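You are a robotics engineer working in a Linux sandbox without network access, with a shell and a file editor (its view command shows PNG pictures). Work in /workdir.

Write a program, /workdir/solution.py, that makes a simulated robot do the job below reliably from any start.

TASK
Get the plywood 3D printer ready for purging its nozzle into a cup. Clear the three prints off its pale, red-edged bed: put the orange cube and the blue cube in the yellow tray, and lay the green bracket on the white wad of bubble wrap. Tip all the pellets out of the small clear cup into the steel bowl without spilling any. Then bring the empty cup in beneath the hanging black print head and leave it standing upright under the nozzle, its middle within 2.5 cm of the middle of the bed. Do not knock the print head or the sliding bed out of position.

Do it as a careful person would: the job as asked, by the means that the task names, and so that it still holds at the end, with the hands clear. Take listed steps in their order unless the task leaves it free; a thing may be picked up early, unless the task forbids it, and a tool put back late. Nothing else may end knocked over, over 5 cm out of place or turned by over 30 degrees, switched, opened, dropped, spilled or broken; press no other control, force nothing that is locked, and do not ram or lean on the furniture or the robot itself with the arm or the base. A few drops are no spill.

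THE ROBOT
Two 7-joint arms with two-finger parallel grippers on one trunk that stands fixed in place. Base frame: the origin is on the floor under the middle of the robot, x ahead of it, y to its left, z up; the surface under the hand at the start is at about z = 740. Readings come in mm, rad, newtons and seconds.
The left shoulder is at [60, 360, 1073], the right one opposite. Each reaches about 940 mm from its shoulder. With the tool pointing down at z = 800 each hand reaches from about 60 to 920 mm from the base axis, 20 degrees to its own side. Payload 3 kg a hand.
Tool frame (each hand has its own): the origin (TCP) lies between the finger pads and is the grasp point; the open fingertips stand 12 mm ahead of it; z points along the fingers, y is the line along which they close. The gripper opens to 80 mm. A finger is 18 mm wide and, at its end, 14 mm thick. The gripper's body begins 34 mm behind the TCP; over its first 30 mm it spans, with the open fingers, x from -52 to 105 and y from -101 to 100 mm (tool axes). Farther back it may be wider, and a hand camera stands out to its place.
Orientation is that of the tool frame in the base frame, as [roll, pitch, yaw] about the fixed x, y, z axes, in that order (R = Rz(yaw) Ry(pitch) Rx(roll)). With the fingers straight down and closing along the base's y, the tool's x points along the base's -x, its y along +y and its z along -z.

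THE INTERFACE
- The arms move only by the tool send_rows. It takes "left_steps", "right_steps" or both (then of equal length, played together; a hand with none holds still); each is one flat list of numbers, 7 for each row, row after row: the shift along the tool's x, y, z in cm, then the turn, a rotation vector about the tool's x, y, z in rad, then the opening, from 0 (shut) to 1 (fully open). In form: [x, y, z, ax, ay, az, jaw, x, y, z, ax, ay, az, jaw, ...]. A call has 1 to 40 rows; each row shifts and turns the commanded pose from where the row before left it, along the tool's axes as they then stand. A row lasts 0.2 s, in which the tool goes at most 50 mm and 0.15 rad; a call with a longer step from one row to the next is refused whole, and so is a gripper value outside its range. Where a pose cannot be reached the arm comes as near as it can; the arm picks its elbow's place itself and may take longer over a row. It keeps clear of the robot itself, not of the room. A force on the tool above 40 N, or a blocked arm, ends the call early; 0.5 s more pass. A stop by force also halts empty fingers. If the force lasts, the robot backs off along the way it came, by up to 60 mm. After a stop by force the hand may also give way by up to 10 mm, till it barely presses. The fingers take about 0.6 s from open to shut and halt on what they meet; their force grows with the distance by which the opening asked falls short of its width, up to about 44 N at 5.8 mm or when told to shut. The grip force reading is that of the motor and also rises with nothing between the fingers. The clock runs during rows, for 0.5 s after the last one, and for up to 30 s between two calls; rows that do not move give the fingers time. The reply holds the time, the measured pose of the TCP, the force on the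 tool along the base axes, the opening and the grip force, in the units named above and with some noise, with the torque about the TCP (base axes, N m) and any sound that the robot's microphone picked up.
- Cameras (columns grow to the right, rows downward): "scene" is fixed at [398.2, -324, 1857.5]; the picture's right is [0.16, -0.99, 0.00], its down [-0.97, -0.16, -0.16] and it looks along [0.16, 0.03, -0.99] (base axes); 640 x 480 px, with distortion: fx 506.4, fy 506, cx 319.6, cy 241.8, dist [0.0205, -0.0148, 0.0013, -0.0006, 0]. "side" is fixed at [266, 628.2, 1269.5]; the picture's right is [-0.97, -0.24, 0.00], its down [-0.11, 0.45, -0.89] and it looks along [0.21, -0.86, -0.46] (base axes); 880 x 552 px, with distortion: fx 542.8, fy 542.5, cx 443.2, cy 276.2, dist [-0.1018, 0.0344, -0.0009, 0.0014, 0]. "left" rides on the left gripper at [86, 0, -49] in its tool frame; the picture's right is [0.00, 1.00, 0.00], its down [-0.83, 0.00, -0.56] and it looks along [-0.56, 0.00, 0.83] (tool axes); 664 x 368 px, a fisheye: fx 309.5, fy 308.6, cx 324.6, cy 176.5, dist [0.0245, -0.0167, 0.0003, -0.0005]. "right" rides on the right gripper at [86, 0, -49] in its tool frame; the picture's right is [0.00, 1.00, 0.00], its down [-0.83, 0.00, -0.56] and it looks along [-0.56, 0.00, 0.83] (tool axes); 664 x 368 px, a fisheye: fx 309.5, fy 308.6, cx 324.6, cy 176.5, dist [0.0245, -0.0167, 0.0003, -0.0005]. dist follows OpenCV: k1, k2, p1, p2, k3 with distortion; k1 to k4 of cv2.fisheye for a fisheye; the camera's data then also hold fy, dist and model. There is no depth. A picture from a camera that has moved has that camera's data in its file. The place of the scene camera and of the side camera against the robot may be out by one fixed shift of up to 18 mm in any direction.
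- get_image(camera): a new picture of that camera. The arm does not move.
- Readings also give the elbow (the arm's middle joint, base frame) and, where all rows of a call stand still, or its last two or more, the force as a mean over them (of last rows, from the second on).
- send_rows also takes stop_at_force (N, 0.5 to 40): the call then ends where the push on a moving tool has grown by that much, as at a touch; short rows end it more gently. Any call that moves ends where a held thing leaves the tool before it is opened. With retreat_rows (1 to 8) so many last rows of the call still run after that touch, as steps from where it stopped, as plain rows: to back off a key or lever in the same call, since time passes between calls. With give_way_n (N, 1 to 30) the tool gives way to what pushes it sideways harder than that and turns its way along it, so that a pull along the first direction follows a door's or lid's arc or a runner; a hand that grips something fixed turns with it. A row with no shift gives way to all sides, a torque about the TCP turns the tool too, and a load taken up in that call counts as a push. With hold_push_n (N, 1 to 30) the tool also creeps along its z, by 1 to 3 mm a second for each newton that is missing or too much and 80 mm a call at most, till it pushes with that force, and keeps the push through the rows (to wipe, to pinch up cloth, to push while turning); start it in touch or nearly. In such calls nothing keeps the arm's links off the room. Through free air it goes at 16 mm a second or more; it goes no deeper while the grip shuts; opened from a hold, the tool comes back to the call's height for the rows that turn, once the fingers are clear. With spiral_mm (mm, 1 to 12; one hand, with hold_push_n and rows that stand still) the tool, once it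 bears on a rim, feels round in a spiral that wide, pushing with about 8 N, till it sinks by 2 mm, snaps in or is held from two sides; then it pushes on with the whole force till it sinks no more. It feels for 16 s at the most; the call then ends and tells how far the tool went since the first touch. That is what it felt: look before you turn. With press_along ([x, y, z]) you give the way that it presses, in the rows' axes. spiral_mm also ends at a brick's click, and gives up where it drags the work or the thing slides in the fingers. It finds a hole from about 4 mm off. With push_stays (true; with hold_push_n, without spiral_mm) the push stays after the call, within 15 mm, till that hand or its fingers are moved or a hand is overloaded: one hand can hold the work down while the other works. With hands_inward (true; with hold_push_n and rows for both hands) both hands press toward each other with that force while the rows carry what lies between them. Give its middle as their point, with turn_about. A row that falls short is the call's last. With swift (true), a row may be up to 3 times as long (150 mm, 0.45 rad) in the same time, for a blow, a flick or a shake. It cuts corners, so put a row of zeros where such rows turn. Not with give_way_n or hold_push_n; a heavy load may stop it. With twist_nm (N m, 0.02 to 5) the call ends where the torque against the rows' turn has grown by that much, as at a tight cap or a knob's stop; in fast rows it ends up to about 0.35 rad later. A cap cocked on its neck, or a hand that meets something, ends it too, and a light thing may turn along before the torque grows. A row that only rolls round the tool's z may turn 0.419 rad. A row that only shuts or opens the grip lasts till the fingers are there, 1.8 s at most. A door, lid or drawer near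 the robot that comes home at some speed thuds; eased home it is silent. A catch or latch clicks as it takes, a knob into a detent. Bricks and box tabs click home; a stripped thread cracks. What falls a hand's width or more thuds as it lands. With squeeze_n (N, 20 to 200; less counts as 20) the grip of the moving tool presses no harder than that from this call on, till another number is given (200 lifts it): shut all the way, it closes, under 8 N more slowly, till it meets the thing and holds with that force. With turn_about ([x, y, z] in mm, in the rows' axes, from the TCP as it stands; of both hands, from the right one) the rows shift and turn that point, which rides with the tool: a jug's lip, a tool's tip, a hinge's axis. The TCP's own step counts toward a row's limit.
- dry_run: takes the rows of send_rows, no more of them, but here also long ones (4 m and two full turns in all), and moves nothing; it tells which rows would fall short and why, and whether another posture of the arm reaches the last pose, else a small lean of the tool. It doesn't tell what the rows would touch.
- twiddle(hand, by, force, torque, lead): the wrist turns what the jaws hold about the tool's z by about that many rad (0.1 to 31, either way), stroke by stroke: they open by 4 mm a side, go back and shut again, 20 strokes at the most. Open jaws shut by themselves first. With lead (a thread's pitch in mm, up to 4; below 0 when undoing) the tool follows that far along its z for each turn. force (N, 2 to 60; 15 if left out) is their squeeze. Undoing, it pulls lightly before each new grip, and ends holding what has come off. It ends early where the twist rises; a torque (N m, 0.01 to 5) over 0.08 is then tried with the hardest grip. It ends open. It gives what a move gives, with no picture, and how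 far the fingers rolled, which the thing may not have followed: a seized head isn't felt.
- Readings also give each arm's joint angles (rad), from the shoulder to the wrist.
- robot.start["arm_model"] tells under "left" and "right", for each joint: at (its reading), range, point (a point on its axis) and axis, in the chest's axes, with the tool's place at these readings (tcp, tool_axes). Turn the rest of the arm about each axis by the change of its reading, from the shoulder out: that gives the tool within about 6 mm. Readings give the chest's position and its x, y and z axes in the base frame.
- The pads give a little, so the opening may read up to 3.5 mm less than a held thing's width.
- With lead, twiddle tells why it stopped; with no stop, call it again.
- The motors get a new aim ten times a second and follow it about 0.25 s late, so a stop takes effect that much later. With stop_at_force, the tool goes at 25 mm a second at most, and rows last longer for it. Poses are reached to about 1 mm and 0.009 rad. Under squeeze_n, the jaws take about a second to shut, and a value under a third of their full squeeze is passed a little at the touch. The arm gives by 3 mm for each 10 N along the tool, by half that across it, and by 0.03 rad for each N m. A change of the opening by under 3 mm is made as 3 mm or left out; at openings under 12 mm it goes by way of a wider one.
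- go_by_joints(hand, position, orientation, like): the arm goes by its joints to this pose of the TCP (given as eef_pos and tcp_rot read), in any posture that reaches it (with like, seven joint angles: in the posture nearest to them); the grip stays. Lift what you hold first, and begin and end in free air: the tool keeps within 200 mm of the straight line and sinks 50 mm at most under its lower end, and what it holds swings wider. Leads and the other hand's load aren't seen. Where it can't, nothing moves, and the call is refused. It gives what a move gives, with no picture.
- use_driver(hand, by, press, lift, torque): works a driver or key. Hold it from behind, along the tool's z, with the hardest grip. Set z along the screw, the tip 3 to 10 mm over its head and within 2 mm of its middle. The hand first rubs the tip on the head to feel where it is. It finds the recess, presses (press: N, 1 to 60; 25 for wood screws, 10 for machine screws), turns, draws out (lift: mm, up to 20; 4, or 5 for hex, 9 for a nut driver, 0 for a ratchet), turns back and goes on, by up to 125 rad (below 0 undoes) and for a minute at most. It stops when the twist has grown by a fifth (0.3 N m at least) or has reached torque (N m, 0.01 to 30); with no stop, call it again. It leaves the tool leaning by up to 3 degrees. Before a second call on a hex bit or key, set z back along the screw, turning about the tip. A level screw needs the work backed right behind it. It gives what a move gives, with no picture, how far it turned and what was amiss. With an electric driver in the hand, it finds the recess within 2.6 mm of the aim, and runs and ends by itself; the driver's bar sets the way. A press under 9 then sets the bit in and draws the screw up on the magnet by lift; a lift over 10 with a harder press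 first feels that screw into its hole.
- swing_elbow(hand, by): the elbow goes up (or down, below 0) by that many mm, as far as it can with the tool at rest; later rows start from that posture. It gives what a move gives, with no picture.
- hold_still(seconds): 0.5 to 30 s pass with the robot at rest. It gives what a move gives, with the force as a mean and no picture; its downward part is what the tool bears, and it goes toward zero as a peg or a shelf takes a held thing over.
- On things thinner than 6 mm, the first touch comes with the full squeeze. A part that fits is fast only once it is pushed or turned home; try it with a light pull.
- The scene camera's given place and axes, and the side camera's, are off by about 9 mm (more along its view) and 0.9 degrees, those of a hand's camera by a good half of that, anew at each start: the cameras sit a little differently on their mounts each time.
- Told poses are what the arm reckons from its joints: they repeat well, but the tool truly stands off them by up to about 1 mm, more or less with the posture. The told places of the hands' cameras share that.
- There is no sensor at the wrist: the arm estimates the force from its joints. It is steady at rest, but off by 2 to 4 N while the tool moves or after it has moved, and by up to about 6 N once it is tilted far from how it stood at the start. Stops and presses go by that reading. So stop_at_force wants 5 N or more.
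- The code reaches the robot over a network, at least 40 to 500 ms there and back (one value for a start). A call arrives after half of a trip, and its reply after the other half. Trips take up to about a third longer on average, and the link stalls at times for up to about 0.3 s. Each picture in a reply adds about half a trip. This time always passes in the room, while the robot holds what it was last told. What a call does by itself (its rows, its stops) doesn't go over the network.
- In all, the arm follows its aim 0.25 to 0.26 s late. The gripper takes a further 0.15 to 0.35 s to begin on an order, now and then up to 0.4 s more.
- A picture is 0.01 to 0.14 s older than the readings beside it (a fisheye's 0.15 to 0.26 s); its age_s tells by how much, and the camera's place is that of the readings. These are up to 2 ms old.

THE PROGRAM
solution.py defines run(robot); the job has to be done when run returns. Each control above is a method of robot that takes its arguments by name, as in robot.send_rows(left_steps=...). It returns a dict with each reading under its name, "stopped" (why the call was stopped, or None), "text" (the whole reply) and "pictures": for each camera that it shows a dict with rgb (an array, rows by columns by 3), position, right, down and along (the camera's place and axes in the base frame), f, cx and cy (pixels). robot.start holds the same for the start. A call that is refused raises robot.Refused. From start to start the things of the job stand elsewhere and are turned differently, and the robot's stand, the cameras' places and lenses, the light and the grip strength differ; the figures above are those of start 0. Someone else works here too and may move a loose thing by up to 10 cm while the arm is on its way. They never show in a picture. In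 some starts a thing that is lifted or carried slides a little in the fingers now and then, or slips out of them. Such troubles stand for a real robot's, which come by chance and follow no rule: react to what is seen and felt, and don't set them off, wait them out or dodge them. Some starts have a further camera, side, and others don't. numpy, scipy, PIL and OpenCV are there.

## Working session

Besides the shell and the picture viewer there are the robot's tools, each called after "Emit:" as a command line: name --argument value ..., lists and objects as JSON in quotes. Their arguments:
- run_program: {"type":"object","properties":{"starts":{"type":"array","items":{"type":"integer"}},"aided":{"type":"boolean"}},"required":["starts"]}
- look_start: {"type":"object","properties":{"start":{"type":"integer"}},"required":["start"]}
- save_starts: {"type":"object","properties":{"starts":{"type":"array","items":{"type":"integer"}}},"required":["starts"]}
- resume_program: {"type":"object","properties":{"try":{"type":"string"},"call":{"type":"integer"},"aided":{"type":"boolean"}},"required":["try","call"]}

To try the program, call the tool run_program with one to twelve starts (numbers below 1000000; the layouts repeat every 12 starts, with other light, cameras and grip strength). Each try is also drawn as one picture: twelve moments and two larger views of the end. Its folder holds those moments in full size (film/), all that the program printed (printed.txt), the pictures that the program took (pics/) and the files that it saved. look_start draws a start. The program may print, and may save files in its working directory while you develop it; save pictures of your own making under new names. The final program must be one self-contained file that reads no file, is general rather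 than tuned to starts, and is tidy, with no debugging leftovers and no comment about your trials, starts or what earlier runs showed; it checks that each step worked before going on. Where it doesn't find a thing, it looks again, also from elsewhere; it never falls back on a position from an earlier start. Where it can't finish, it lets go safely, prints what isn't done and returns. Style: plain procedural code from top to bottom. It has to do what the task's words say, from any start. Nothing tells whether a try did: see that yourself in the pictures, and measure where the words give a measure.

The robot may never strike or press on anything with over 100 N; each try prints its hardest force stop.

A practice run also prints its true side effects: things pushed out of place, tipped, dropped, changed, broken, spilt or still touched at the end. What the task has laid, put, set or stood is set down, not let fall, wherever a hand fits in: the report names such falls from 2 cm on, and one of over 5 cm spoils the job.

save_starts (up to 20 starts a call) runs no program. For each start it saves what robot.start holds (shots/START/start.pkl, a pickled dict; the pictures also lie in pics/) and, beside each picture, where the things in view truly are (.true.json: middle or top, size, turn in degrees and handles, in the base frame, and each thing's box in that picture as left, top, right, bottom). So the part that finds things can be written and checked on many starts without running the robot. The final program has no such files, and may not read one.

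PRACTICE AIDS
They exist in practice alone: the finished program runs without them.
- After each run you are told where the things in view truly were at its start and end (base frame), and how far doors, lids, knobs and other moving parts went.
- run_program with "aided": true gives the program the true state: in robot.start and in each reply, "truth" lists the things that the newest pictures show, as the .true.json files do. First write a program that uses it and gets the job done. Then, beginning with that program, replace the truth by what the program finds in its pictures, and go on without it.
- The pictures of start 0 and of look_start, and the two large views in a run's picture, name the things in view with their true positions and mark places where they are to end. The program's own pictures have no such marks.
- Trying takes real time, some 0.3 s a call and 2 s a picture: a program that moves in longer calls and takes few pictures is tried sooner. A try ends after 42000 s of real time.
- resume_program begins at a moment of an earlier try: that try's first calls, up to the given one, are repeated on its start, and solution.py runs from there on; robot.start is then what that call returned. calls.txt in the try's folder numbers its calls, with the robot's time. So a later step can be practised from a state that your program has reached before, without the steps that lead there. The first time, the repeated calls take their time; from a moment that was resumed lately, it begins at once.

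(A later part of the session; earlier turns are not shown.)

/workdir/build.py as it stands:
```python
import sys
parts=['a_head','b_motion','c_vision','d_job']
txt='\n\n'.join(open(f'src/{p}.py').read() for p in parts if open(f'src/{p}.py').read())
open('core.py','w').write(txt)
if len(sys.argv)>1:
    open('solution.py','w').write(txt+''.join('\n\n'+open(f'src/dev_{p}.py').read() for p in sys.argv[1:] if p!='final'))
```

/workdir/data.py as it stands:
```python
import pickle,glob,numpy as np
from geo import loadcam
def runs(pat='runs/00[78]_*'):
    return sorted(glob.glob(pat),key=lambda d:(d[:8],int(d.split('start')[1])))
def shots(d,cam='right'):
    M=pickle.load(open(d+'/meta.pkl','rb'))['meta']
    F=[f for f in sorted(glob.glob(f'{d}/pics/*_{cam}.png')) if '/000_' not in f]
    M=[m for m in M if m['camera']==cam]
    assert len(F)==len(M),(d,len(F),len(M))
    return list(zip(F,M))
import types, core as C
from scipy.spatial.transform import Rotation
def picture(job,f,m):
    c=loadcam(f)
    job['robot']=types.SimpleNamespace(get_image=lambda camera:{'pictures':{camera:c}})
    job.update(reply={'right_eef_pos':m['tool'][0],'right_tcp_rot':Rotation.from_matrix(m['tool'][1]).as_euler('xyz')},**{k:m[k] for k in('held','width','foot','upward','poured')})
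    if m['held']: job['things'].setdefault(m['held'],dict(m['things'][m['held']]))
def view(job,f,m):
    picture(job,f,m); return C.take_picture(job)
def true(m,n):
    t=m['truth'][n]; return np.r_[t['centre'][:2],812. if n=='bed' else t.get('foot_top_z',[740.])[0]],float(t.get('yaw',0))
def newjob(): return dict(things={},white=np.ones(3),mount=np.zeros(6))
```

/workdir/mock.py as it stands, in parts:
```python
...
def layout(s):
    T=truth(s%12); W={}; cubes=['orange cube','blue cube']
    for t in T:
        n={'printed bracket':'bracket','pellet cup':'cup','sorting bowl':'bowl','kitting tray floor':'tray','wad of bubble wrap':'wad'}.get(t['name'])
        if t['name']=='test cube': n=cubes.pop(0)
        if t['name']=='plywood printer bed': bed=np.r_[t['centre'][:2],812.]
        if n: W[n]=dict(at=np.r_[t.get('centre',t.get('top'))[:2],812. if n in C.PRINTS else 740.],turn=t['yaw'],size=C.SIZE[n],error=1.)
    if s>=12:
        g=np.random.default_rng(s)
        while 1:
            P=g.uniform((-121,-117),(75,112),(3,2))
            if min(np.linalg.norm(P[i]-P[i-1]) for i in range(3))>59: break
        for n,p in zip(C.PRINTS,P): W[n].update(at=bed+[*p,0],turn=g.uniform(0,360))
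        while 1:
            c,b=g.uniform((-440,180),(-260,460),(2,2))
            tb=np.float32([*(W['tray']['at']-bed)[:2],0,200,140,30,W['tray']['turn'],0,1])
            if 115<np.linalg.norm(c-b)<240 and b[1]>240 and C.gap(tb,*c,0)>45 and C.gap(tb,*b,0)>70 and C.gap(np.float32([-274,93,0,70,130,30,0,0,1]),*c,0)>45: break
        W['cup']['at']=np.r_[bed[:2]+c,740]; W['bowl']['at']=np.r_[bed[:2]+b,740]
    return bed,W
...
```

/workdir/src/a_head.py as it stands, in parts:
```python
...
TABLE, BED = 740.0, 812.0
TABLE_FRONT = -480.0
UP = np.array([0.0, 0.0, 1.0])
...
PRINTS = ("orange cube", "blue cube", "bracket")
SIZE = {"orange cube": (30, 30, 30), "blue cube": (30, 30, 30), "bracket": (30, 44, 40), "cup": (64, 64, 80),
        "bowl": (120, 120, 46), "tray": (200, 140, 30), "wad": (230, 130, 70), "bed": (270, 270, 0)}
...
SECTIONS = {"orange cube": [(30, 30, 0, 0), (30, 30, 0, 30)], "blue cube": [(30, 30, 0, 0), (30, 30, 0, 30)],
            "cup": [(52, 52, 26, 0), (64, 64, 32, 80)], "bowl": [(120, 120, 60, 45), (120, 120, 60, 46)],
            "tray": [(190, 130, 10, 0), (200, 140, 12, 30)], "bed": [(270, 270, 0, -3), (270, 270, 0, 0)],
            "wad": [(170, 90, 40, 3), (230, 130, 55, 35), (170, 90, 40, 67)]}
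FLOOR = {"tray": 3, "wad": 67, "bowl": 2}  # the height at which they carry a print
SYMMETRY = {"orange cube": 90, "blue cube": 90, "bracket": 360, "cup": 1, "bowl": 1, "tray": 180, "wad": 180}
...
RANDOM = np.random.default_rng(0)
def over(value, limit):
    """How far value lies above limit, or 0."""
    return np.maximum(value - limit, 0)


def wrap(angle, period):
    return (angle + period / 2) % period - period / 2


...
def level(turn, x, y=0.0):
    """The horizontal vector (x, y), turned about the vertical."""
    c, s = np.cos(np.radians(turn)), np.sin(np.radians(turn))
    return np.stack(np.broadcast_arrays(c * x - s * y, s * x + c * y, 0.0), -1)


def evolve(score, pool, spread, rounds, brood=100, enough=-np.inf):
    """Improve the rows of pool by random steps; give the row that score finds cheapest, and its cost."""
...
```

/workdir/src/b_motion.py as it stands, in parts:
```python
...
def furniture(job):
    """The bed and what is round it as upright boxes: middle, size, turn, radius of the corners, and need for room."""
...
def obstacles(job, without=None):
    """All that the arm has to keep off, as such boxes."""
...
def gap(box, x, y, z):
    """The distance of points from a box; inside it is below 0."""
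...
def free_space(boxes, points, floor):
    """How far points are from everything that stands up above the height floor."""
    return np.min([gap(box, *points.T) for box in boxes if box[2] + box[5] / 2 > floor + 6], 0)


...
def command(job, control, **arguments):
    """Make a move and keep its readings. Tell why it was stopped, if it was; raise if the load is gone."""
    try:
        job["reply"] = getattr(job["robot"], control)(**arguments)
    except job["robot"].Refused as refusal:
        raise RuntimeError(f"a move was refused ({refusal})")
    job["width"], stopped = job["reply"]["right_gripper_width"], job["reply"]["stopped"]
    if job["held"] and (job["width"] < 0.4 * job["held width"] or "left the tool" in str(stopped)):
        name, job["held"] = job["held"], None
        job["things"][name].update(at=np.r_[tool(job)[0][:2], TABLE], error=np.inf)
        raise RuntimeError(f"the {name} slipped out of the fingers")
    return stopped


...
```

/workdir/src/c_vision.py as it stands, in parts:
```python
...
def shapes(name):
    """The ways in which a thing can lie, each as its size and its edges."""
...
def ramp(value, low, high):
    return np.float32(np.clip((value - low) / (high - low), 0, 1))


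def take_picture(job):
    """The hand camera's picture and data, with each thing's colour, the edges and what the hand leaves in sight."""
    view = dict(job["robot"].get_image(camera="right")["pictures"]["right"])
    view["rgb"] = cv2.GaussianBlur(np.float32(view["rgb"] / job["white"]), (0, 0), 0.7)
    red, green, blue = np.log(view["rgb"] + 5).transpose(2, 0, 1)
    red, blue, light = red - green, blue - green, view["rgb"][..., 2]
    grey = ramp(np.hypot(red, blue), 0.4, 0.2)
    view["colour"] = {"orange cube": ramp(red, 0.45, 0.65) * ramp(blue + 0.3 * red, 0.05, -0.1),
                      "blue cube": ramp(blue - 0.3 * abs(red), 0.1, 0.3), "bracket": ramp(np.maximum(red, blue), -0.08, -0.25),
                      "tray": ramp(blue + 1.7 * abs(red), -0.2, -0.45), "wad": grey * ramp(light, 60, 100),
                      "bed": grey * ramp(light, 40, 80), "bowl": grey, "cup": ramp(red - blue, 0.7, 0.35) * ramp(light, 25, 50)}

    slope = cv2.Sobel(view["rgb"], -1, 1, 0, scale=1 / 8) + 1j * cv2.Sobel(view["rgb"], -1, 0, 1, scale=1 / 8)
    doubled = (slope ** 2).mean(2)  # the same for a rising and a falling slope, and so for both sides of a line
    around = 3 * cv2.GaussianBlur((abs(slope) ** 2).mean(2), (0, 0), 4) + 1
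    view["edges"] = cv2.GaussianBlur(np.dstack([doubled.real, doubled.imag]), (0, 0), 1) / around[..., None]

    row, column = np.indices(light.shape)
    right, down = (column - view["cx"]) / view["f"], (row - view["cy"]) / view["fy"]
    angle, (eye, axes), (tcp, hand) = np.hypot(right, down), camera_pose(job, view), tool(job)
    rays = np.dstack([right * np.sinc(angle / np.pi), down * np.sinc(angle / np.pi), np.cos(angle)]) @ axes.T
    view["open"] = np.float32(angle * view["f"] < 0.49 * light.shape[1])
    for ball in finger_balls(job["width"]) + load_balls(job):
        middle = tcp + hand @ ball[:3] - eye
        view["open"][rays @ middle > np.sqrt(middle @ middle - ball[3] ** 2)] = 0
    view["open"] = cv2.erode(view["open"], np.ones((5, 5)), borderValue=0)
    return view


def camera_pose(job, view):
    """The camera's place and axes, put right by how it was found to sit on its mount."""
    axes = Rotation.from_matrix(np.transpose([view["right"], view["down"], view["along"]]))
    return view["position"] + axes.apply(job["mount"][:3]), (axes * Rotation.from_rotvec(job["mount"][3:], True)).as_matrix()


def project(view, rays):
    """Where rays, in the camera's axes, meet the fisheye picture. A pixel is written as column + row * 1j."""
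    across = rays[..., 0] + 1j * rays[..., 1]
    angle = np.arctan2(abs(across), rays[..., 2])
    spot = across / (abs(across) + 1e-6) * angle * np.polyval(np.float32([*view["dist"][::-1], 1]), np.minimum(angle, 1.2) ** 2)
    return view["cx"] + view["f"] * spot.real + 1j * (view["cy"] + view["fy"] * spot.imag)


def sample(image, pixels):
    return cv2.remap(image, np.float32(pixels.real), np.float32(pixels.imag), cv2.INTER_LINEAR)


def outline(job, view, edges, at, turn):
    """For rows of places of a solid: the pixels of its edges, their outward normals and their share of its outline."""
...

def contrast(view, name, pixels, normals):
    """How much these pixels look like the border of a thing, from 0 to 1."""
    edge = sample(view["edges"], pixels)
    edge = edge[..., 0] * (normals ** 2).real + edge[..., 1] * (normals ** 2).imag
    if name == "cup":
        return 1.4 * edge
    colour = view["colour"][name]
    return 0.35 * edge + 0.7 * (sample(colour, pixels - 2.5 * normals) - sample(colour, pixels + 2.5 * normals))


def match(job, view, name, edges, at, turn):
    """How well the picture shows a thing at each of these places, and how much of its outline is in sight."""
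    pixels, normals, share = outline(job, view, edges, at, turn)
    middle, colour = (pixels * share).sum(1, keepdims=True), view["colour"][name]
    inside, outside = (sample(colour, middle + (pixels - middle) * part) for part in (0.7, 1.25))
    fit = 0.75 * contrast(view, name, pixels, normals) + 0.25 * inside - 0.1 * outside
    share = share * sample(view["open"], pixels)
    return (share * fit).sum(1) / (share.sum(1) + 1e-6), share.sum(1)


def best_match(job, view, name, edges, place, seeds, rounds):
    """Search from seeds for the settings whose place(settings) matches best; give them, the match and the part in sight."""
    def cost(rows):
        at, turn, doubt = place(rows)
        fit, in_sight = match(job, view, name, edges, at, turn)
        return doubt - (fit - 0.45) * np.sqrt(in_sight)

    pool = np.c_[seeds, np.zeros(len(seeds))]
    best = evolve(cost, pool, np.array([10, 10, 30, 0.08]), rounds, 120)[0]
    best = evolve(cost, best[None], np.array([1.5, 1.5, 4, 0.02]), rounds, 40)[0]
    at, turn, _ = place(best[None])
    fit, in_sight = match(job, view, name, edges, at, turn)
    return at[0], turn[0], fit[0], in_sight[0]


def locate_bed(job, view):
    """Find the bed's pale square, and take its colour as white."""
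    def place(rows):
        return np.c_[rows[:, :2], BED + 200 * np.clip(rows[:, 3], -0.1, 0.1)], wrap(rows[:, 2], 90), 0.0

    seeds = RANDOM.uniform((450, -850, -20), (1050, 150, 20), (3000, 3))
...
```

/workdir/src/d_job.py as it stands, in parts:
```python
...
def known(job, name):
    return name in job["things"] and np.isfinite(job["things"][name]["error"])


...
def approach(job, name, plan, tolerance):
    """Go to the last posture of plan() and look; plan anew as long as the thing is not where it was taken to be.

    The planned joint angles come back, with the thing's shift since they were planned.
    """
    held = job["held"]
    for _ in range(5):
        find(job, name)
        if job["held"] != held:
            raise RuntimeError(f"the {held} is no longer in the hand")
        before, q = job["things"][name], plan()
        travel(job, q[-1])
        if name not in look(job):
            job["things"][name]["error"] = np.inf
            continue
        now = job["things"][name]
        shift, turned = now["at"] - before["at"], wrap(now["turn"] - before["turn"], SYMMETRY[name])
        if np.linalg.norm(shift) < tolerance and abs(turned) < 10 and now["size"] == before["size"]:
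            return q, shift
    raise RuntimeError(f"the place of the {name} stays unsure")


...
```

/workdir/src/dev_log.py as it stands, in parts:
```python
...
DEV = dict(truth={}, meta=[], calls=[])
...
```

View /workdir/tmp/m.png

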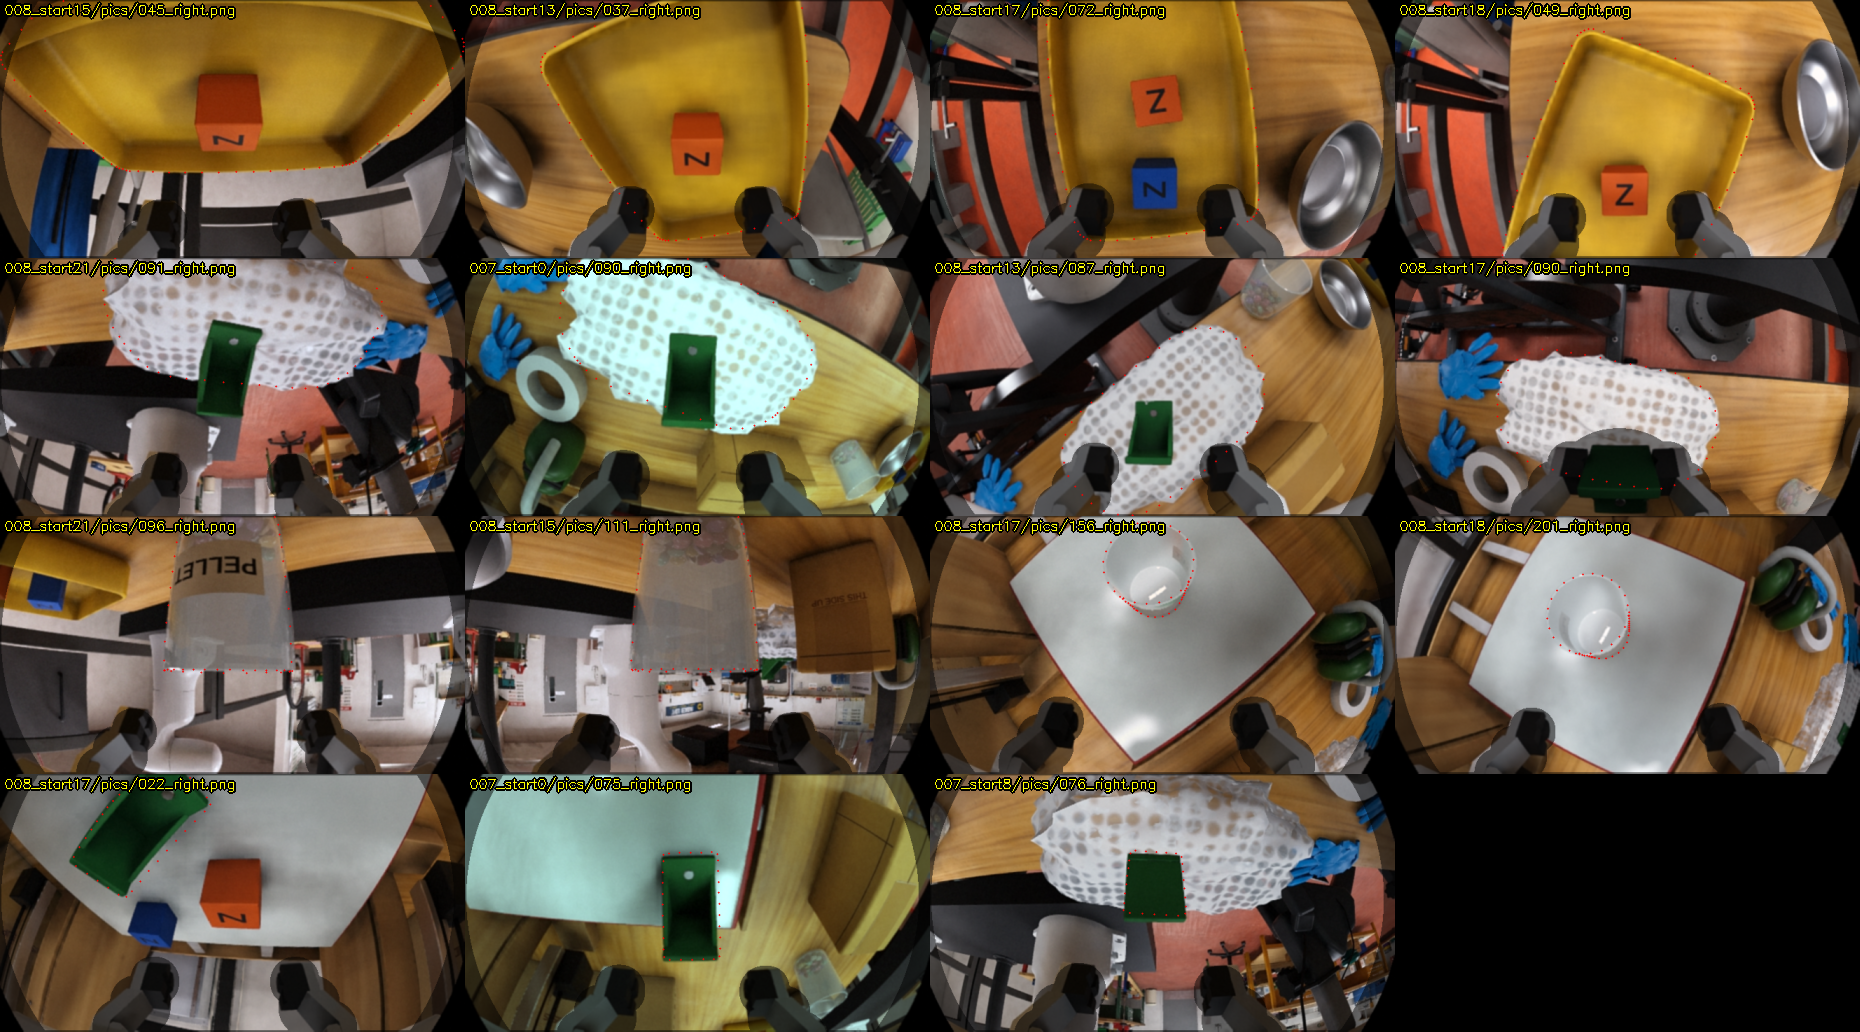

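```bash
cd /workdir; python3 - <<'E'
s=open('src/a_head.py').read()
s=s.replace('[(52, 52, 26, 0), (64, 64, 32, 80)]','[(58, 58, 29, 0), (63.4, 63.4, 31.7, 80)]').replace('[(190, 130, 10, 0), (200, 140, 12, 30)]','[(196, 136, 10, 0), (201, 141, 12, 30)]')
s=s.replace('[(170, 90, 40, 3), (230, 130, 55, 35), (170, 90, 40, 67)]','[(176, 94, 41, 3), (229, 123, 57, 36), (176, 88, 40, 65)]').replace(', "bowl": 2}','}')
open('src/a_head.py','w').write(s)
s=open('src/c_vision.py').read()
s=s[:s.index('def contrast(')]+'''def contrast(view, name, pixels, normals):
    """How much these pixels look like the border of a thing, up to about 1."""
    edge = sample(view["edges"], pixels)
    edge = edge[..., 0] * (normals ** 2).real + edge[..., 1] * (normals ** 2).imag
    if name == "cup":
        return np.tanh(2.5 * edge)
    colour, across = view["colour"][name], normals * (8 if name == "wad" else 2.5)
    step = sample(colour, pixels - across) - sample(colour, pixels + across)
    return step if name == "wad" else 0.7 * step + 0.35 * edge


def match(job, view, name, edges, at, turn):
    """How well a picture shows a thing at each of these places, and how much of its outline is in sight."""
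    pixels, normals, share = outline(job, view, edges, at, turn)
    middle, colour = (pixels * share).sum(1, keepdims=True), view["colour"][name]
    inside, outside = (sample(colour, middle + (pixels - middle) * part) for part in (0.7, 1.25))
    fit = 0.75 * contrast(view, name, pixels, normals) + 0.25 * inside - 0.1 * outside
    share = share * sample(view["open"], pixels)
    return (share * fit).sum(1) / (share.sum(1) + 1e-6), share.sum(1)


def best_match(job, views, name, edges, place, seeds):
    """Search from seeds for the place that matches the first view best; the other views may speak for it too.

    place(settings) gives places, turns and the doubt in each. The best place and turn come back, and their cost.
    """
    def cost(rows):
        at, turn, doubt = place(rows)
        gains = [(fit - 0.4) * np.sqrt(in_sight) for fit, in_sight in (match(job, view, name, edges, at, turn) for view in views)]
        return doubt - gains[0] - 0.4 * ramp(gains[0], -0.1, 0) * sum(over(gain, 0) for gain in gains[1:])

    best = evolve(cost, np.c_[seeds, np.zeros(len(seeds))], np.array([10, 10, 30, 0.08]), 12, 120)[0]
    best, least = evolve(cost, best[None], np.array([1.5, 1.5, 4, 0.02]), 12, 40)
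    return *place(best[None])[:2], least


def resting_height(job, name, x, y):
    """The height of what a thing would rest on at these places."""
    height = np.full(len(x), TABLE)
    supports = furniture(job)[:1] if name == "cup" else []
    if name in PRINTS:
        supports = [box for box in furniture(job) if box[2] + box[5] / 2 < BED + 20]
        supports += [(*job["things"][other]["at"] + UP * FLOOR[other], *SIZE[other][:2], 0, job["things"][other]["turn"], 20)
                     for other in FLOOR if other in job["things"]]
    for box in supports:
        height = np.where(gap(box, x, y, box[2]) <= 0, np.maximum(height, box[2] + box[5] / 2), height)
    return height


def locate(job, view, name):
    """Where a thing is, with the best views that show it there; None if this view does not show it."""
    (eye, axes), last, boxes = camera_pose(job, view), job["things"].get(name), obstacles(job, name)
    views = [view] + (last["views"] if last else [])

    def place(rows):
        at = np.c_[rows[:, :2], resting_height(job, name, *rows[:, :2].T)]
        # From close by, a print's size in the picture tells whether it lies higher or lower than that.
        nearer = np.clip(rows[:, 3], -0.4, 0.4) * (name in PRINTS) * (np.linalg.norm(at - eye, axis=1) < 300)
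        return at + (eye - at) * nearer[:, None], rows[:, 2], np.minimum(abs(nearer) * 10, 0.2)

    def possible(middles):
        sight = middles + (eye - middles) * np.linspace(0, 0.9, 12)[:, None, None] ** 2
        return free_space(boxes, sight, TABLE).min(1) > -6

    if known(job, name):
        seeds = last["at"] + RANDOM.uniform(-120, 120, (3000, 3))
    else:
        seeds = job["bed"]["at"] + level(job["bed"]["turn"], *RANDOM.uniform((TABLE_FRONT - 20, -300), (160, 700), (30000, 2)).T)
    seeds[:, 2] = resting_height(job, name, *seeds[:, :2].T) + SIZE[name][2] / 2
    seeds = seeds[sample(view["colour"][name] * view["open"], project(view, (seeds - eye) @ axes))[:, 0] > 0.5]
    seeds = seeds[possible(seeds)][:2500]
    if not len(seeds):
        return None
    seeds[:, 2] = RANDOM.uniform(0, 360, len(seeds))
    seeds = RANDOM.normal(np.resize(seeds, (max(len(seeds), 800), 3)), (2, 2, 180))
    if last:
        seeds = np.r_[seeds, RANDOM.normal([*last["at"][:2], last["turn"]], RANDOM.uniform(0, 1, (300, 1)) ** 2 * (15, 15, 40))]
    at, turn, _, size, edges = min(((*best_match(job, views, name, edges, place, seeds), size, edges) for size, edges in shapes(name)),
                                   key=lambda found: found[2] + 0.06 * (found[3] != SIZE[name]))
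    fit, in_sight = np.hstack([match(job, one, name, edges, at, turn) for one in views])
    expected = last is not None and np.linalg.norm(at[0] - last["at"]) < 15
    job["last fit"] = at[0], turn[0], size, fit, in_sight, expected  # DEV
    least_fit, least_sight = (0.45, 0.3) if expected else (0.65, 0.6)
    if fit[0] < least_fit or in_sight[0] < least_sight or not possible(at + UP * size[2] / 2)[0]:
        return None
    worth = fit * in_sight / [np.linalg.norm(one["position"] - at[0]) for one in views]
    return dict(at=at[0], turn=turn[0], size=size, views=[views[i] for i in np.argsort(-worth) if fit[i] >= 0.45][:3])


def look(job, view=None):
    """Bring the places of the things up to date from a picture; give the names of those that it shows."""
    view, seen = view or take_picture(job), set()
    for name in ("tray", "wad", "bowl", "cup", *PRINTS):
        thing = name != job["held"] and locate(job, view, name)
        if thing:
            job["things"][name] = thing
            seen.add(name)
    return seen


def locate_bed(job, view):
    """Find the bed's pale square, and take its colour as white. Tell whether it is to be seen."""
    def place(rows):
        return np.c_[rows[:, :2], BED + 200 * np.clip(rows[:, 3], -0.1, 0.1)], wrap(rows[:, 2], 90), 0.0

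    edges, seeds = shapes("bed")[0][1], RANDOM.uniform((450, -850, -20), (1050, 150, 20), (6000, 3))
    at, turn, _ = best_match(job, [view], "bed", edges, place, seeds)
    if min(match(job, view, "bed", edges, at, turn)) < 0.55:
        return False
    pixels = outline(job, view, edges * 0.8, at, turn)[0]
    white = job["white"] * np.median(sample(view["rgb"], pixels)[sample(view["open"], pixels) > 0], 0)
    job.update(bed=dict(at=np.r_[at[0, :2], BED], turn=turn[0]), white=white / white.mean())
    return True


def calibrate(job, views):
    """Fit the bed's place and the camera's seat on its mount to the bed's border in several views."""
    edges = shapes("bed")[0][1]

    def border(settings):
        job.update(mount=settings[:6], bed=dict(at=np.r_[settings[6:8], BED], turn=settings[8]))
        return [outline(job, view, edges, job["bed"]["at"][None], settings[8:]) for view in views]

    def misses(settings):
        off = [((now[0][0] - mark) / normal).real[clear] for now, (mark, normal, clear) in zip(border(settings), marks)]
        return np.concatenate([*off, settings[:3] / 10, settings[3:6]])

    def slopes(settings):
        return np.transpose([(misses(settings + step) - misses(settings - step)) / 0.2 for step in 0.1 * np.eye(9)])

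    settings = np.r_[job["mount"], job["bed"]["at"][:2], job["bed"]["turn"]]
    for reach in 24, 8, 3:
        marks, shifts = [], np.arange(-reach, reach, 0.2)
        for view, (pixels, normals, share) in zip(views, border(settings)):
            across = pixels + normals * shifts[:, None]
            fit = contrast(view, "bed", across, normals) * sample(view["open"], across)
            marks.append((pixels[0] + normals[0] * shifts[fit.argmax(0)], normals[0], (fit.max(0) > 0.7) & (share[0] > 1e-6)))
        settings = least_squares(misses, settings, slopes, loss="cauchy", f_scale=reach / 5).x
    if (abs(misses(settings)) < 1).sum() < 20 * len(views):
        raise RuntimeError("the views of the bed do not agree")
'''
s=s.replace('"wad": grey * ramp(light, 60, 100)','"wad": cv2.blur(grey * ramp(light, 60, 100), (9, 9))')
open('src/c_vision.py','w').write(s)
for f in 'src/b_motion.py','src/d_job.py':
    s=open(f).read().replace('error=np.inf','views=[]').replace('["error"] = np.inf','["views"] = []').replace('np.isfinite(job["things"][name]["error"])','bool(job["things"][name]["views"])'); open(f,'w').write(s)
s=open('mock.py').read().replace('error=1.','views=[1]'); open('mock.py','w').write(s)
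s=open('data.py').read().replace("dict(m['things'][m['held']]))","dict(m['things'][m['held']],views=[]))"); open('data.py','w').write(s)
E
python3 build.py
cat > v5.py <<'E'
"""sequential replay of look() on recorded runs: python3 v5.py [glob]"""
import os; os.environ['OMP_NUM_THREADS']=os.environ['OPENBLAS_NUM_THREADS']='1'
from data import *; import time,sys,cv2
from multiprocessing import Pool
cv2.setNumThreads(1)
np.set_printoptions(suppress=True,precision=1,linewidth=200)
def one(d):
    S=shots(d); job=newjob(); R=[]; L=[]
    if d.endswith('007_start4'): S=S[:6]
    assert C.locate_bed(job,view(job,*S[0])); C.calibrate(job,[view(job,*S[i]) for i in((0,2,3) if d<'runs/009' else (0,1,2))]); held=None
    L.append('%s bed %s %.1f'%(d[5:],(job['bed']['at']-true(S[0][1],'bed')[0])[:2],job['bed']['turn']))
    for f,m in S:
        v=view(job,f,m)
        if held and m['held']!=held: job['things'][held].update(at=m['things'][held]['at'],views=[])
        for n,t in m['things'].items():
            if n in job['things'] and t.get('error')==np.inf: job['things'][n].update(at=t['at'],views=[])
        held=m['held']
        for n in('tray','wad','bowl','cup',*C.PRINTS):
            if n==held: continue
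            job['last fit']=None; t=time.time(); th=C.locate(job,v,n); t=time.time()-t
            if th: job['things'][n]=th
            if n not in m['truth']:
                if th: L.append('   %s %s ghost %s'%(f[-13:-10],n,th['at']))
                continue
            at,turn=true(m,n); tf,ts=np.ravel(C.match(job,v,n,C.shapes(n)[0][1],at[None],np.array([turn]))); dist=np.linalg.norm(at-v['position']); lf=job['last fit']
            e=lf and lf[0]-at; a=lf and C.wrap(lf[1]-turn,C.SYMMETRY[n]); R.append(dict(n=n,f=f,seen=bool(th),e=e,a=a,d=dist,ts=ts,t=t,lf=lf))
            tag='WRONG' if th and (np.linalg.norm(e)>8+4*(n=='wad') or abs(a)>8 or th['size']!=C.SIZE[n]) else 'missed' if not th and (ts>.8 and dist<450 or ts>.3 and dist<200) else 'nearly' if lf and not th and lf[3][0]>.57 and lf[4][0]>.6 and np.linalg.norm(e)>30 else None
            if tag: L.append('   %s %s %s d%.0f true %.2f/%.2f'%(f[-13:-10],n,tag,dist,tf,ts)+(' found %.2f/%.2f e%s a%.0f %s'%(lf[3][0],lf[4][0],e.round(),a,lf[2][1]) if lf else ''))
    return R,L,{k:job[k] for k in('white','mount','bed')}
if __name__=='__main__':
    D=runs(*sys.argv[1:]); O=Pool(2).map(one,D,1); R=sum([o[0] for o in O],[]); print('\n'.join(sum([o[1] for o in O],[]))); pickle.dump({**pickle.load(open('tmp/cal.pkl','rb')),**{d:o[2] for d,o in zip(D,O)}},open('tmp/cal.pkl','wb'))
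    for n in('tray','wad','bowl','cup',*C.PRINTS):
        r=[x for x in R if x['n']==n and x['seen']]; near=[x for x in r if x['d']<250]
        print(n,len(r),'t %.2f'%np.mean([x['t'] for x in r]),'fit',np.percentile([100*x['lf'][3][0] for x in r],[0,10,50]),'near',len(near),np.percentile([100*x['lf'][3][0] for x in near],[0,10,50]),'err',np.percentile([np.linalg.norm(x['e']) for x in near],[50,90,100]),'bias',np.mean([x['e'] for x in near],0),'ang',np.percentile([abs(x['a']) for x in near],[50,100]))
E
time python3 v5.py
```

```text
007_start0 bed [-0.2  1.4] 0.0
   049 tray missed d172 true 0.76/0.62 found 0.89/0.60 e[-1.  2.  0.] a-0 140
   063 tray missed d98 true 0.73/0.32 found 0.65/0.32 e[-1.  2.  0.] a-0 140
   070 tray missed d98 true 0.67/0.36 found 0.62/0.36 e[-1.  2.  0.] a-0 140
   096 wad missed d431 true 0.40/1.00 found 0.43/1.00 e[-1.  3.  0.] a-3 130
   096 bracket missed d421 true 0.30/1.00 found 0.44/1.00 e[ -5. -36.   2.] a-117 44
007_start4 bed [1.  0.5] -0.7
   006 tray WRONG d621 true 0.48/0.65 found 0.90/0.68 e[ 2. 10.  0.] a-0 140
   034 tray missed d177 true 0.62/0.58 found 0.91/0.58 e[1. 1. 0.] a0 140
007_start8 bed [-0.   0.1] 0.2
   034 tray missed d176 true 0.75/0.60 found 0.86/0.62 e[1. 0. 0.] a0 140
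   048 tray missed d189 true 0.84/0.65 found 0.88/0.65 e[-0.  0.  0.] a-0 140
   055 tray missed d190 true 0.86/0.64 found 0.87/0.64 e[-0.  0.  0.] a-0 140
   081 bowl missed d129 true 0.36/0.31 found 0.00/0.00 e[47. 66.  0.] a0 120
   081 bracket WRONG d353 true 0.57/1.00 found 0.71/1.00 e[4. 5. 2.] a-16 44
007_start10 bed [-0.3 -0.6] -0.3
   035 tray missed d171 true 0.83/0.66 found 0.89/0.66 e[ 1. -0.  0.] a0 140
   049 tray missed d190 true 0.80/0.68 found 0.86/0.68 e[-0. -0.  0.] a-0 140
   056 tray missed d191 true 0.79/0.63 found 0.86/0.64 e[-0. -0.  0.] a-0 140
   078 bracket WRONG d151 true 0.52/1.00 found 0.81/1.00 e[9. 1. 2.] a-2 60
008_start13 bed [-0.1 -0.3] 0.4
   010 tray WRONG d390 true 0.87/0.62 found 0.71/0.61 e[17. 38.  0.] a-89 140
   037 tray missed d158 true 0.91/0.71 found 0.91/0.71 e[-0.  0.  0.] a0 140
   087 bracket WRONG d174 true 0.71/1.00 found 0.66/1.00 e[ 15. -14. -63.] a88 42
   121 wad WRONG d250 true 0.00/0.00 found 0.82/0.62 e[  8. 731.   0.] a-38 130
   144 wad WRONG d416 true -0.00/0.26 found 0.86/0.76 e[110. 851.   0.] a-12 130
008_start14 bed [-0.4 -0.3] -0.2
   048 tray missed d175 true 0.45/0.60 found 0.81/0.60 e[-1. -1.  0.] a-0 140
   069 tray missed d168 true 0.54/0.63 found 0.89/0.63 e[ 0. -1.  0.] a0 140
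   075 tray missed d167 true 0.49/0.62 found 0.85/0.62 e[ 0. -1.  0.] a-0 140
   240 bracket WRONG d564 true 0.79/1.00 found 0.86/1.00 e[-1. -1.  0.] a12 44
008_start15 bed [-0.7  0.6] -0.3
   045 tray missed d127 true 0.82/0.52 found 0.86/0.51 e[0. 0. 0.] a-1 140
   072 tray missed d116 true 0.68/0.39 found 0.74/0.40 e[1. 0. 0.] a-1 140
   078 tray missed d116 true 0.65/0.46 found 0.79/0.47 e[1. 1. 0.] a-0 140
   111 wad missed d379 true 0.27/1.00 found 0.62/1.00 e[ -96. -180.    0.] a-16 130
   111 bracket WRONG d371 true 0.43/1.00 found 0.85/1.00 e[-33. -55.   3.] a-68 44
   121 blue cube WRONG d447 true 0.64/1.00 found 0.94/1.00 e[-2. 12. -1.] a1 30
   139 blue cube WRONG d448 true 0.69/1.00 found 0.94/1.00 e[-2. 11. -1.] a0 30
008_start17 bed [-0.7  0.2] -0.2
   041 tray missed d134 true 0.74/0.70 found 0.77/0.71 e[1. 0. 0.] a1 140
   066 tray missed d168 true 0.74/0.51 found 0.89/0.51 e[ 2. -1.  0.] a0 140
   072 tray missed d168 true 0.85/0.60 found 0.84/0.60 e[1. 0. 0.] a0 140
   105 wad missed d433 true 0.31/1.00 found 0.55/1.00 e[-187. -143.    0.] a35 130
   105 bracket missed d406 true 0.24/1.00 found 0.54/1.00 e[ -69. -120.    2.] a-36 44
008_start18 bed [-1.7  0.7] -0.0
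   049 tray missed d171 true 0.70/0.66 found 0.87/0.66 e[-2.  0.  0.] a0 140
   121 tray missed d186 true 0.48/0.72 found 0.86/0.72 e[-2.  0.  0.] a0 140
   127 tray missed d186 true 0.42/0.68 found 0.84/0.68 e[-2. -0.  0.] a0 140
   156 tray missed d404 true 0.26/1.00 found 0.29/1.00 e[  3. -10.   0.] a-4 140
   156 orange cube missed d402 true 0.32/1.00 found 0.52/1.00 e[ 11. 126.  -4.] a26 30
   156 blue cube missed d418 true 0.35/1.00 found 0.37/1.00 e[ 0. -1. -1.] a5 30
008_start19 bed [-0.2  1.9] 0.3
   033 orange cube WRONG d651 true 0.76/1.00 found 0.79/1.00 e[ 1. -1.  0.] a-9 30
008_start21 bed [ 0.6 -1.5] -0.4
   025 bracket WRONG d190 true 0.69/0.84 found 0.68/0.72 e[ 7.  4. -0.] a2 44
   044 tray missed d168 true 0.62/0.77 found 0.86/0.76 e[ 1. -0.  0.] a-0 140
   091 bracket missed d139 true 0.61/1.00 found 0.61/1.00 e[-36.   8.   2.] a-172 44
   110 orange cube WRONG d557 true 0.30/0.72 found 0.82/0.68 e[ 2. 29. -1.] a-8 30
   129 orange cube WRONG d556 true 0.41/0.76 found 0.82/0.72 e[ 2. 22. -1.] a-5 30
008_start23 bed [0.8 0.5] 0.3
   040 tray missed d153 true 0.79/0.70 found 0.80/0.70 e[-0. -0.  0.] a-0 140
tray 50 t 0.36 fit [47.5 64.8 86.5] near 18 [47.5 67.7 87.4] err [1.3 2.3 2.5] bias [-0.4  0.3  0. ] ang [0.2 1.1]
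wad 31 t 0.39 fit [60.5 71.4 81.7] near 16 [71.5 72.5 80.4] err [  2.8   4.5 731.3] bias [ 0.7 47.2  0. ] ang [ 2.4 37.6]
bowl 85 t 0.24 fit [53.1 74.2 90.7] near 11 [71.7 73.5 84.5] err [1.  1.5 3.5] bias [-0.4 -1.   0. ] ang [0.2 0.5]
cup 66 t 0.38 fit [51.2 65.8 75.4] near 16 [57.7 60.6 70.7] err [1.6 2.2 2.3] bias [-0.3  0.2  0. ] ang [0.2 0.5]
orange cube 82 t 0.13 fit [57.7 81.8 92.8] near 47 [57.7 84.6 95.3] err [1.2 2.1 2.7] bias [-0.1  0.1 -0.5] ang [0.5 3.4]
blue cube 73 t 0.12 fit [52.1 82.4 97.6] near 43 [64.8 94.1 98.9] err [1.2 2.  3.3] bias [-0.2  0.  -0.3] ang [0.6 2.7]
bracket 74 t 0.34 fit [51.2 73.9 87.2] near 43 [65.8 74.8 87.9] err [ 1.4  3.8 66.3] bias [ 0.6 -0.  -1.3] ang [ 0.6 87.9]
real	1m55.767s
user	3m44.607s
sys	0m1.222s
```

```bash
cd /workdir; python3 - <<'E'
s=open('src/c_vision.py').read()
s=s.replace('''        gains = [(fit - 0.4) * np.sqrt(in_sight) for fit, in_sight in (match(job, view, name, edges, at, turn) for view in views)]
        return doubt - gains[0] - 0.4 * ramp(gains[0], -0.1, 0) * sum(over(gain, 0) for gain in gains[1:])
''','''        fit, in_sight = np.stack([match(job, view, name, edges, at, turn) for view in views], 1)
        gain, far = (fit - 0.4) * np.sqrt(in_sight), np.linalg.norm([view["position"] - at for view in views], axis=2)
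        return doubt - gain[0] - ramp(gain[0], 0, 0.05) * (over(gain, 0) * 0.5 * far[0] / far)[1:].sum(0)
''')
s=s.replace('''        return free_space(boxes, sight, TABLE).min(1) > -6
''','''        steep = np.linalg.norm(eye - middles, axis=1) < np.maximum(2.5 * (eye - middles)[:, 2], 200)
        return steep & (free_space(boxes[boxes[:, 3:6].max(1) > 62], sight, TABLE).min(1) > -6)
''').replace("(0.65, 0.6)","(0.65, 0.8)").replace("found[2] + 0.06","found[2] + 0.1")
open('src/c_vision.py','w').write(s)
E
python3 build.py; python3 v5.py | grep -v ' bed '; sed -n '/Bracket onto/,$p' runs/008_start14/log.txt | grep -E 'plan_|MOVED|send' | cut -c1-110 | head -36; ls runs/008_start14/pics | grep right.png | tr '\n' ' '
```

```text
   084 cup missed d412 true 0.70/1.00 found 0.78/1.00 e[-1.  1.  0.] a0 64
   090 cup missed d412 true 0.70/1.00 found 0.77/1.00 e[-1.  1.  0.] a0 64
   090 bracket missed d148 true 0.76/1.00 found 0.64/1.00 e[32.  6.  2.] a175 44
   096 wad missed d431 true 0.40/1.00
   096 bracket missed d421 true 0.30/1.00
   028 tray missed d177 true 0.80/0.64 found 0.63/0.69 e[30.  5.  0.] a0 140
   034 tray missed d177 true 0.62/0.58 found 0.62/0.62 e[22.  4.  0.] a0 140
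   081 wad missed d380 true 0.56/1.00
   081 bowl missed d129 true 0.36/0.31 found 0.00/0.00 e[56. 93.  0.] a0 120
   081 bracket missed d353 true 0.57/1.00
   031 tray missed d159 true 0.90/0.61 found 0.92/0.63 e[-0.  1.  0.] a1 140
   037 tray missed d158 true 0.91/0.71 found 0.64/0.49 e[-54. -19.   0.] a0 140
   055 tray missed d169 true 0.65/0.83 found 0.51/0.43 e[43. 15.  0.] a-1 140
   061 tray missed d170 true 0.66/0.90 found 0.45/0.87 e[-7. 18.  0.] a1 140
   087 bracket WRONG d174 true 0.72/1.00 found 0.69/1.00 e[ 22. -18. -63.] a-100 44
   144 wad nearly d416 true -0.00/0.26 found 0.62/1.00 e[ 395. -160.    0.] a87 130
   240 bracket WRONG d564 true 0.79/1.00 found 0.86/1.00 e[-1. -1.  0.] a12 44
   103 bracket missed d180 true 0.53/1.00 found 0.61/1.00 e[ 13.  -1. -64.] a-173 44
   111 wad missed d379 true 0.27/1.00 found 0.26/0.60 e[ 28. 282.   0.] a-0 130
   111 bracket missed d371 true 0.43/1.00
   121 orange cube missed d449 true 0.79/1.00 found 0.69/1.00 e[ 1.  1. -1.] a-1 30
   121 blue cube missed d447 true 0.64/1.00 found 0.69/1.00 e[-1.  1. -1.] a-0 30
   139 orange cube missed d449 true 0.84/1.00 found 0.76/1.00 e[ 1.  1. -1.] a-1 30
   139 blue cube missed d448 true 0.69/1.00 found 0.71/1.00 e[-1.  1. -1.] a-0 30
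   105 wad missed d433 true 0.31/1.00
   105 bracket missed d406 true 0.24/1.00
   156 tray missed d404 true 0.26/1.00
   156 orange cube missed d402 true 0.32/1.00
   156 blue cube missed d418 true 0.35/1.00
   033 wad nearly d467 true 0.92/0.33 found 0.62/1.00 e[399. -83.   0.] a-87 130
   084 wad missed d192 true 0.79/0.68 found 0.83/0.70 e[-3.  1.  0.] a-3 130
   091 wad missed d192 true 0.66/0.68 found 0.72/0.73 e[-4.  3.  0.] a-2 130
   091 bracket missed d139 true 0.62/1.00 found 0.56/1.00 e[-47.  -1. -65.] a-93 44
   096 blue cube missed d220 true 0.46/1.00 found 0.63/1.00 e[ 0. -0. -1.] a-1 30
   152 bracket nearly d413 true 0.46/0.67 found 0.91/0.72 e[ -5. -55. -65.] a-9 44
   100 bracket missed d270 true 0.64/1.00 found 0.65/1.00 e[0. 2. 0.] a-4 44
tray 70 t 0.40 fit [58.3 73.4 86.1] near 36 [59.  68.6 86.1] err [1.2 2.  2.6] bias [-0.1 -0.   0. ] ang [0.2 0.9]
wad 16 t 0.32 fit [71.2 72.  79.6] near 8 [71.6 72.2 78.6] err [2.9 3.5 3.7] bias [1.1 1.9 0. ] ang [1.7 5.3]
bowl 74 t 0.21 fit [52.6 77.1 90.9] near 9 [72.2 73.3 83.6] err [0.9 1.6 3.6] bias [-0.4 -1.   0. ] ang [0.2 0.5]
cup 61 t 0.33 fit [50.6 65.3 76.1] near 16 [59.1 60.9 71.2] err [1.6 2.4 2.6] bias [-0.3  0.3  0. ] ang [0.2 0.5]
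orange cube 77 t 0.11 fit [56.6 74.8 92.8] near 47 [56.6 81.4 93.3] err [1.2 2.4 5.2] bias [ 0.   0.2 -0.6] ang [0.5 3.2]
blue cube 68 t 0.11 fit [51.5 74.7 97.9] near 42 [73.2 94.8 98.9] err [1.2 1.9 7.2] bias [-0.3  0.  -0.3] ang [0.4 2.2]
bracket 67 t 0.31 fit [57.6 75.1 88.1] near 40 [66.7 75.2 88.1] err [ 1.5  2.8 69. ] bias [ 0.5 -0.5 -1.4] ang [  0.6 100.4]
 87.9 #62 send [428.5, 183.1, 821.0] w51.8 F[-1.4, -0.5, -1.6] q[0.97, 0.74, 0.13, 1.66, -0.69, 0.99, -0.91]  
    plan_grasp [ 60.6  35.1 -16.   21.2   0.6]
102.7 #70 send [790.4, -349.9, 835.3] w51.5 F[0.6, 0.6, 2.0] q[-0.21, 0.77, 0.28, 1.73, 1.02, 0.23, 1.16]  
104.9 #71 send [789.9, -349.4, 835.0] w36.5 F[-0.4, 2.1, 2.8] q[-0.2, 0.76, 0.28, 1.73, 1.01, 0.23, 1.17]  
106.5 #72 send [790.2, -350.9, 834.9] w50.9 F[0.8, -2.2, 2.7] q[-0.21, 0.76, 0.28, 1.73, 1.01, 0.23, 1.17]  
108.5 #73 send [779.3, -363.8, 882.7] w51.5 F[0.5, 0.9, -0.5] q[-0.21, 0.63, 0.24, 1.81, 0.99, 0.29, 1.22]  
110.2 #74 send [779.4, -363.9, 882.7] w79.4 F[0.5, 0.6, -1.5] q[-0.21, 0.63, 0.24, 1.81, 0.99, 0.29, 1.22]  
124.7 #85 send [688.9, -321.9, 981.6] w51.5 F[-1.1, 1.5, -0.3] q[-0.41, 0.26, 0.54, 2.15, -1.61, 0.62, -1.12] 
    plan_grasp [ 61.3  37.1 -16.   20.7   0.1]
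141.7 #96 send [788.3, -349.0, 834.6] w51.5 F[-0.7, -0.3, 3.0] q[-0.22, 0.76, 0.28, 1.73, 1.13, 0.26, 1.06]  
143.3 #97 send [788.6, -349.0, 834.5] w36.2 F[0.5, 1.7, 3.7] q[-0.21, 0.76, 0.28, 1.72, 1.12, 0.26, 1.06]  
145.0 #98 send [789.3, -351.2, 834.8] w51.2 F[2.1, -1.2, 3.4] q[-0.21, 0.76, 0.28, 1.72, 1.12, 0.26, 1.06]  
146.6 #99 send [785.3, -351.1, 880.4] w52.2 F[1.2, 1.6, -2.0] q[-0.18, 0.65, 0.23, 1.78, 1.07, 0.3, 1.15]  
148.3 #100 send [785.4, -350.9, 880.4] w80.0 F[1.3, 1.7, -1.8] q[-0.19, 0.65, 0.23, 1.78, 1.07, 0.3, 1.15]  
161.5 #110 send [722.4, -342.8, 949.4] w51.8 F[-0.8, 0.9, -0.1] q[0.36, 0.38, -0.39, 2.1, -0.8, 0.18, -1.89]  
    plan_grasp [ 62.8  33.9 -15.7  20.8   0.8]
177.3 #119 send [786.9, -350.4, 834.7] w51.8 F[-2.2, -0.4, 2.6] q[-0.23, 0.76, 0.29, 1.74, 0.93, 0.25, 1.2]  
178.9 #120 send [787.2, -349.3, 834.6] w36.8 F[-0.9, 1.4, 3.2] q[-0.22, 0.76, 0.29, 1.74, 0.93, 0.24, 1.2]  
181.0 #121 send [787.4, -349.3, 835.4] w51.2 F[2.0, 0.1, 1.8] q[-0.22, 0.76, 0.29, 1.74, 0.93, 0.24, 1.2]  
182.8 #122 send [774.9, -370.5, 880.3] w51.8 F[0.7, 0.2, -1.4] q[-0.24, 0.63, 0.26, 1.83, 0.92, 0.31, 1.23]  
184.5 #123 send [775.1, -370.3, 880.2] w79.7 F[0.9, 2.0, -0.7] q[-0.25, 0.63, 0.26, 1.83, 0.92, 0.3, 1.23]  
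196.7 MOVED bed [745.0, -405.0, 804.0] None -> [748.0, -405.0, 804.0] None None tcp [ 685. -327.  956.]
198.8 #133 send [685.3, -326.5, 956.5] w51.8 F[-1.6, 0.5, -0.1] q[1.28, 0.76, -1.18, 2.35, 0.08, -0.17, -2.26]
    plan_grasp [422.   32.9 -16.   21.4   1. ]
216.6 #144 send [787.5, -350.8, 835.0] w51.8 F[-4.1, -1.3, 3.8] q[-0.21, 0.76, 0.27, 1.74, 0.91, 0.24, 1.24]  
218.8 #145 send [788.3, -350.3, 835.1] w37.1 F[0.7, 1.0, 1.4] q[-0.21, 0.76, 0.28, 1.74, 0.92, 0.23, 1.23]  
220.4 #146 send [788.3, -351.4, 835.2] w51.5 F[0.8, -0.7, 3.4] q[-0.21, 0.76, 0.28, 1.74, 0.92, 0.23, 1.23]  
222.2 #147 send [771.5, -375.2, 881.8] w52.2 F[0.8, 1.5, -1.4] q[-0.24, 0.62, 0.26, 1.84, 0.91, 0.29, 1.24]  
223.9 #148 send [772.1, -375.3, 882.0] w80.0 F[0.8, 1.0, -0.2] q[-0.24, 0.62, 0.25, 1.84, 0.91, 0.3, 1.24]  
239.5 #158 send [682.4, -290.9, 967.0] w51.8 F[0.0, 0.0, -0.5] q[1.4, 0.76, -1.18, 2.21, 0.96, 0.17, -3.18]  
    plan_grasp [ 62.1  32.6 -16.   21.5   1. ]
258.2 #168 send [786.5, -350.6, 835.3] w51.5 F[-0.4, -0.5, 3.5] q[-0.22, 0.76, 0.29, 1.76, 0.88, 0.22, 1.25]  
260.1 #169 send [786.7, -349.0, 835.3] w36.5 F[-0.2, 0.1, 2.8] q[-0.23, 0.76, 0.3, 1.76, 0.88, 0.21, 1.25]  
261.8 #170 send [787.2, -350.6, 835.3] w50.9 F[1.7, -0.9, 2.7] q[-0.23, 0.76, 0.3, 1.75, 0.88, 0.21, 1.25]  
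263.6 #171 send [773.1, -377.2, 881.5] w51.5 F[-0.1, 2.1, -2.0] q[-0.26, 0.62, 0.27, 1.84, 0.87, 0.29, 1.27]  
265.2 #172 send [773.0, -377.1, 881.6] w79.7 F[0.1, 2.4, -1.8] q[-0.26, 0.62, 0.27, 1.84, 0.87, 0.29, 1.26]  
000_right.png 006_right.png 012_right.png 015_right.png 029_right.png 041_right.png 048_right.png 054_right.png 069_right.png 075_right.png 085_right.png 104_right.png 117_right.png 133_right.png 144_right.png 160_right.png 172_right.png 188_right.png 199_right.png 216_right.png 228_right.png 240_right.png 
```

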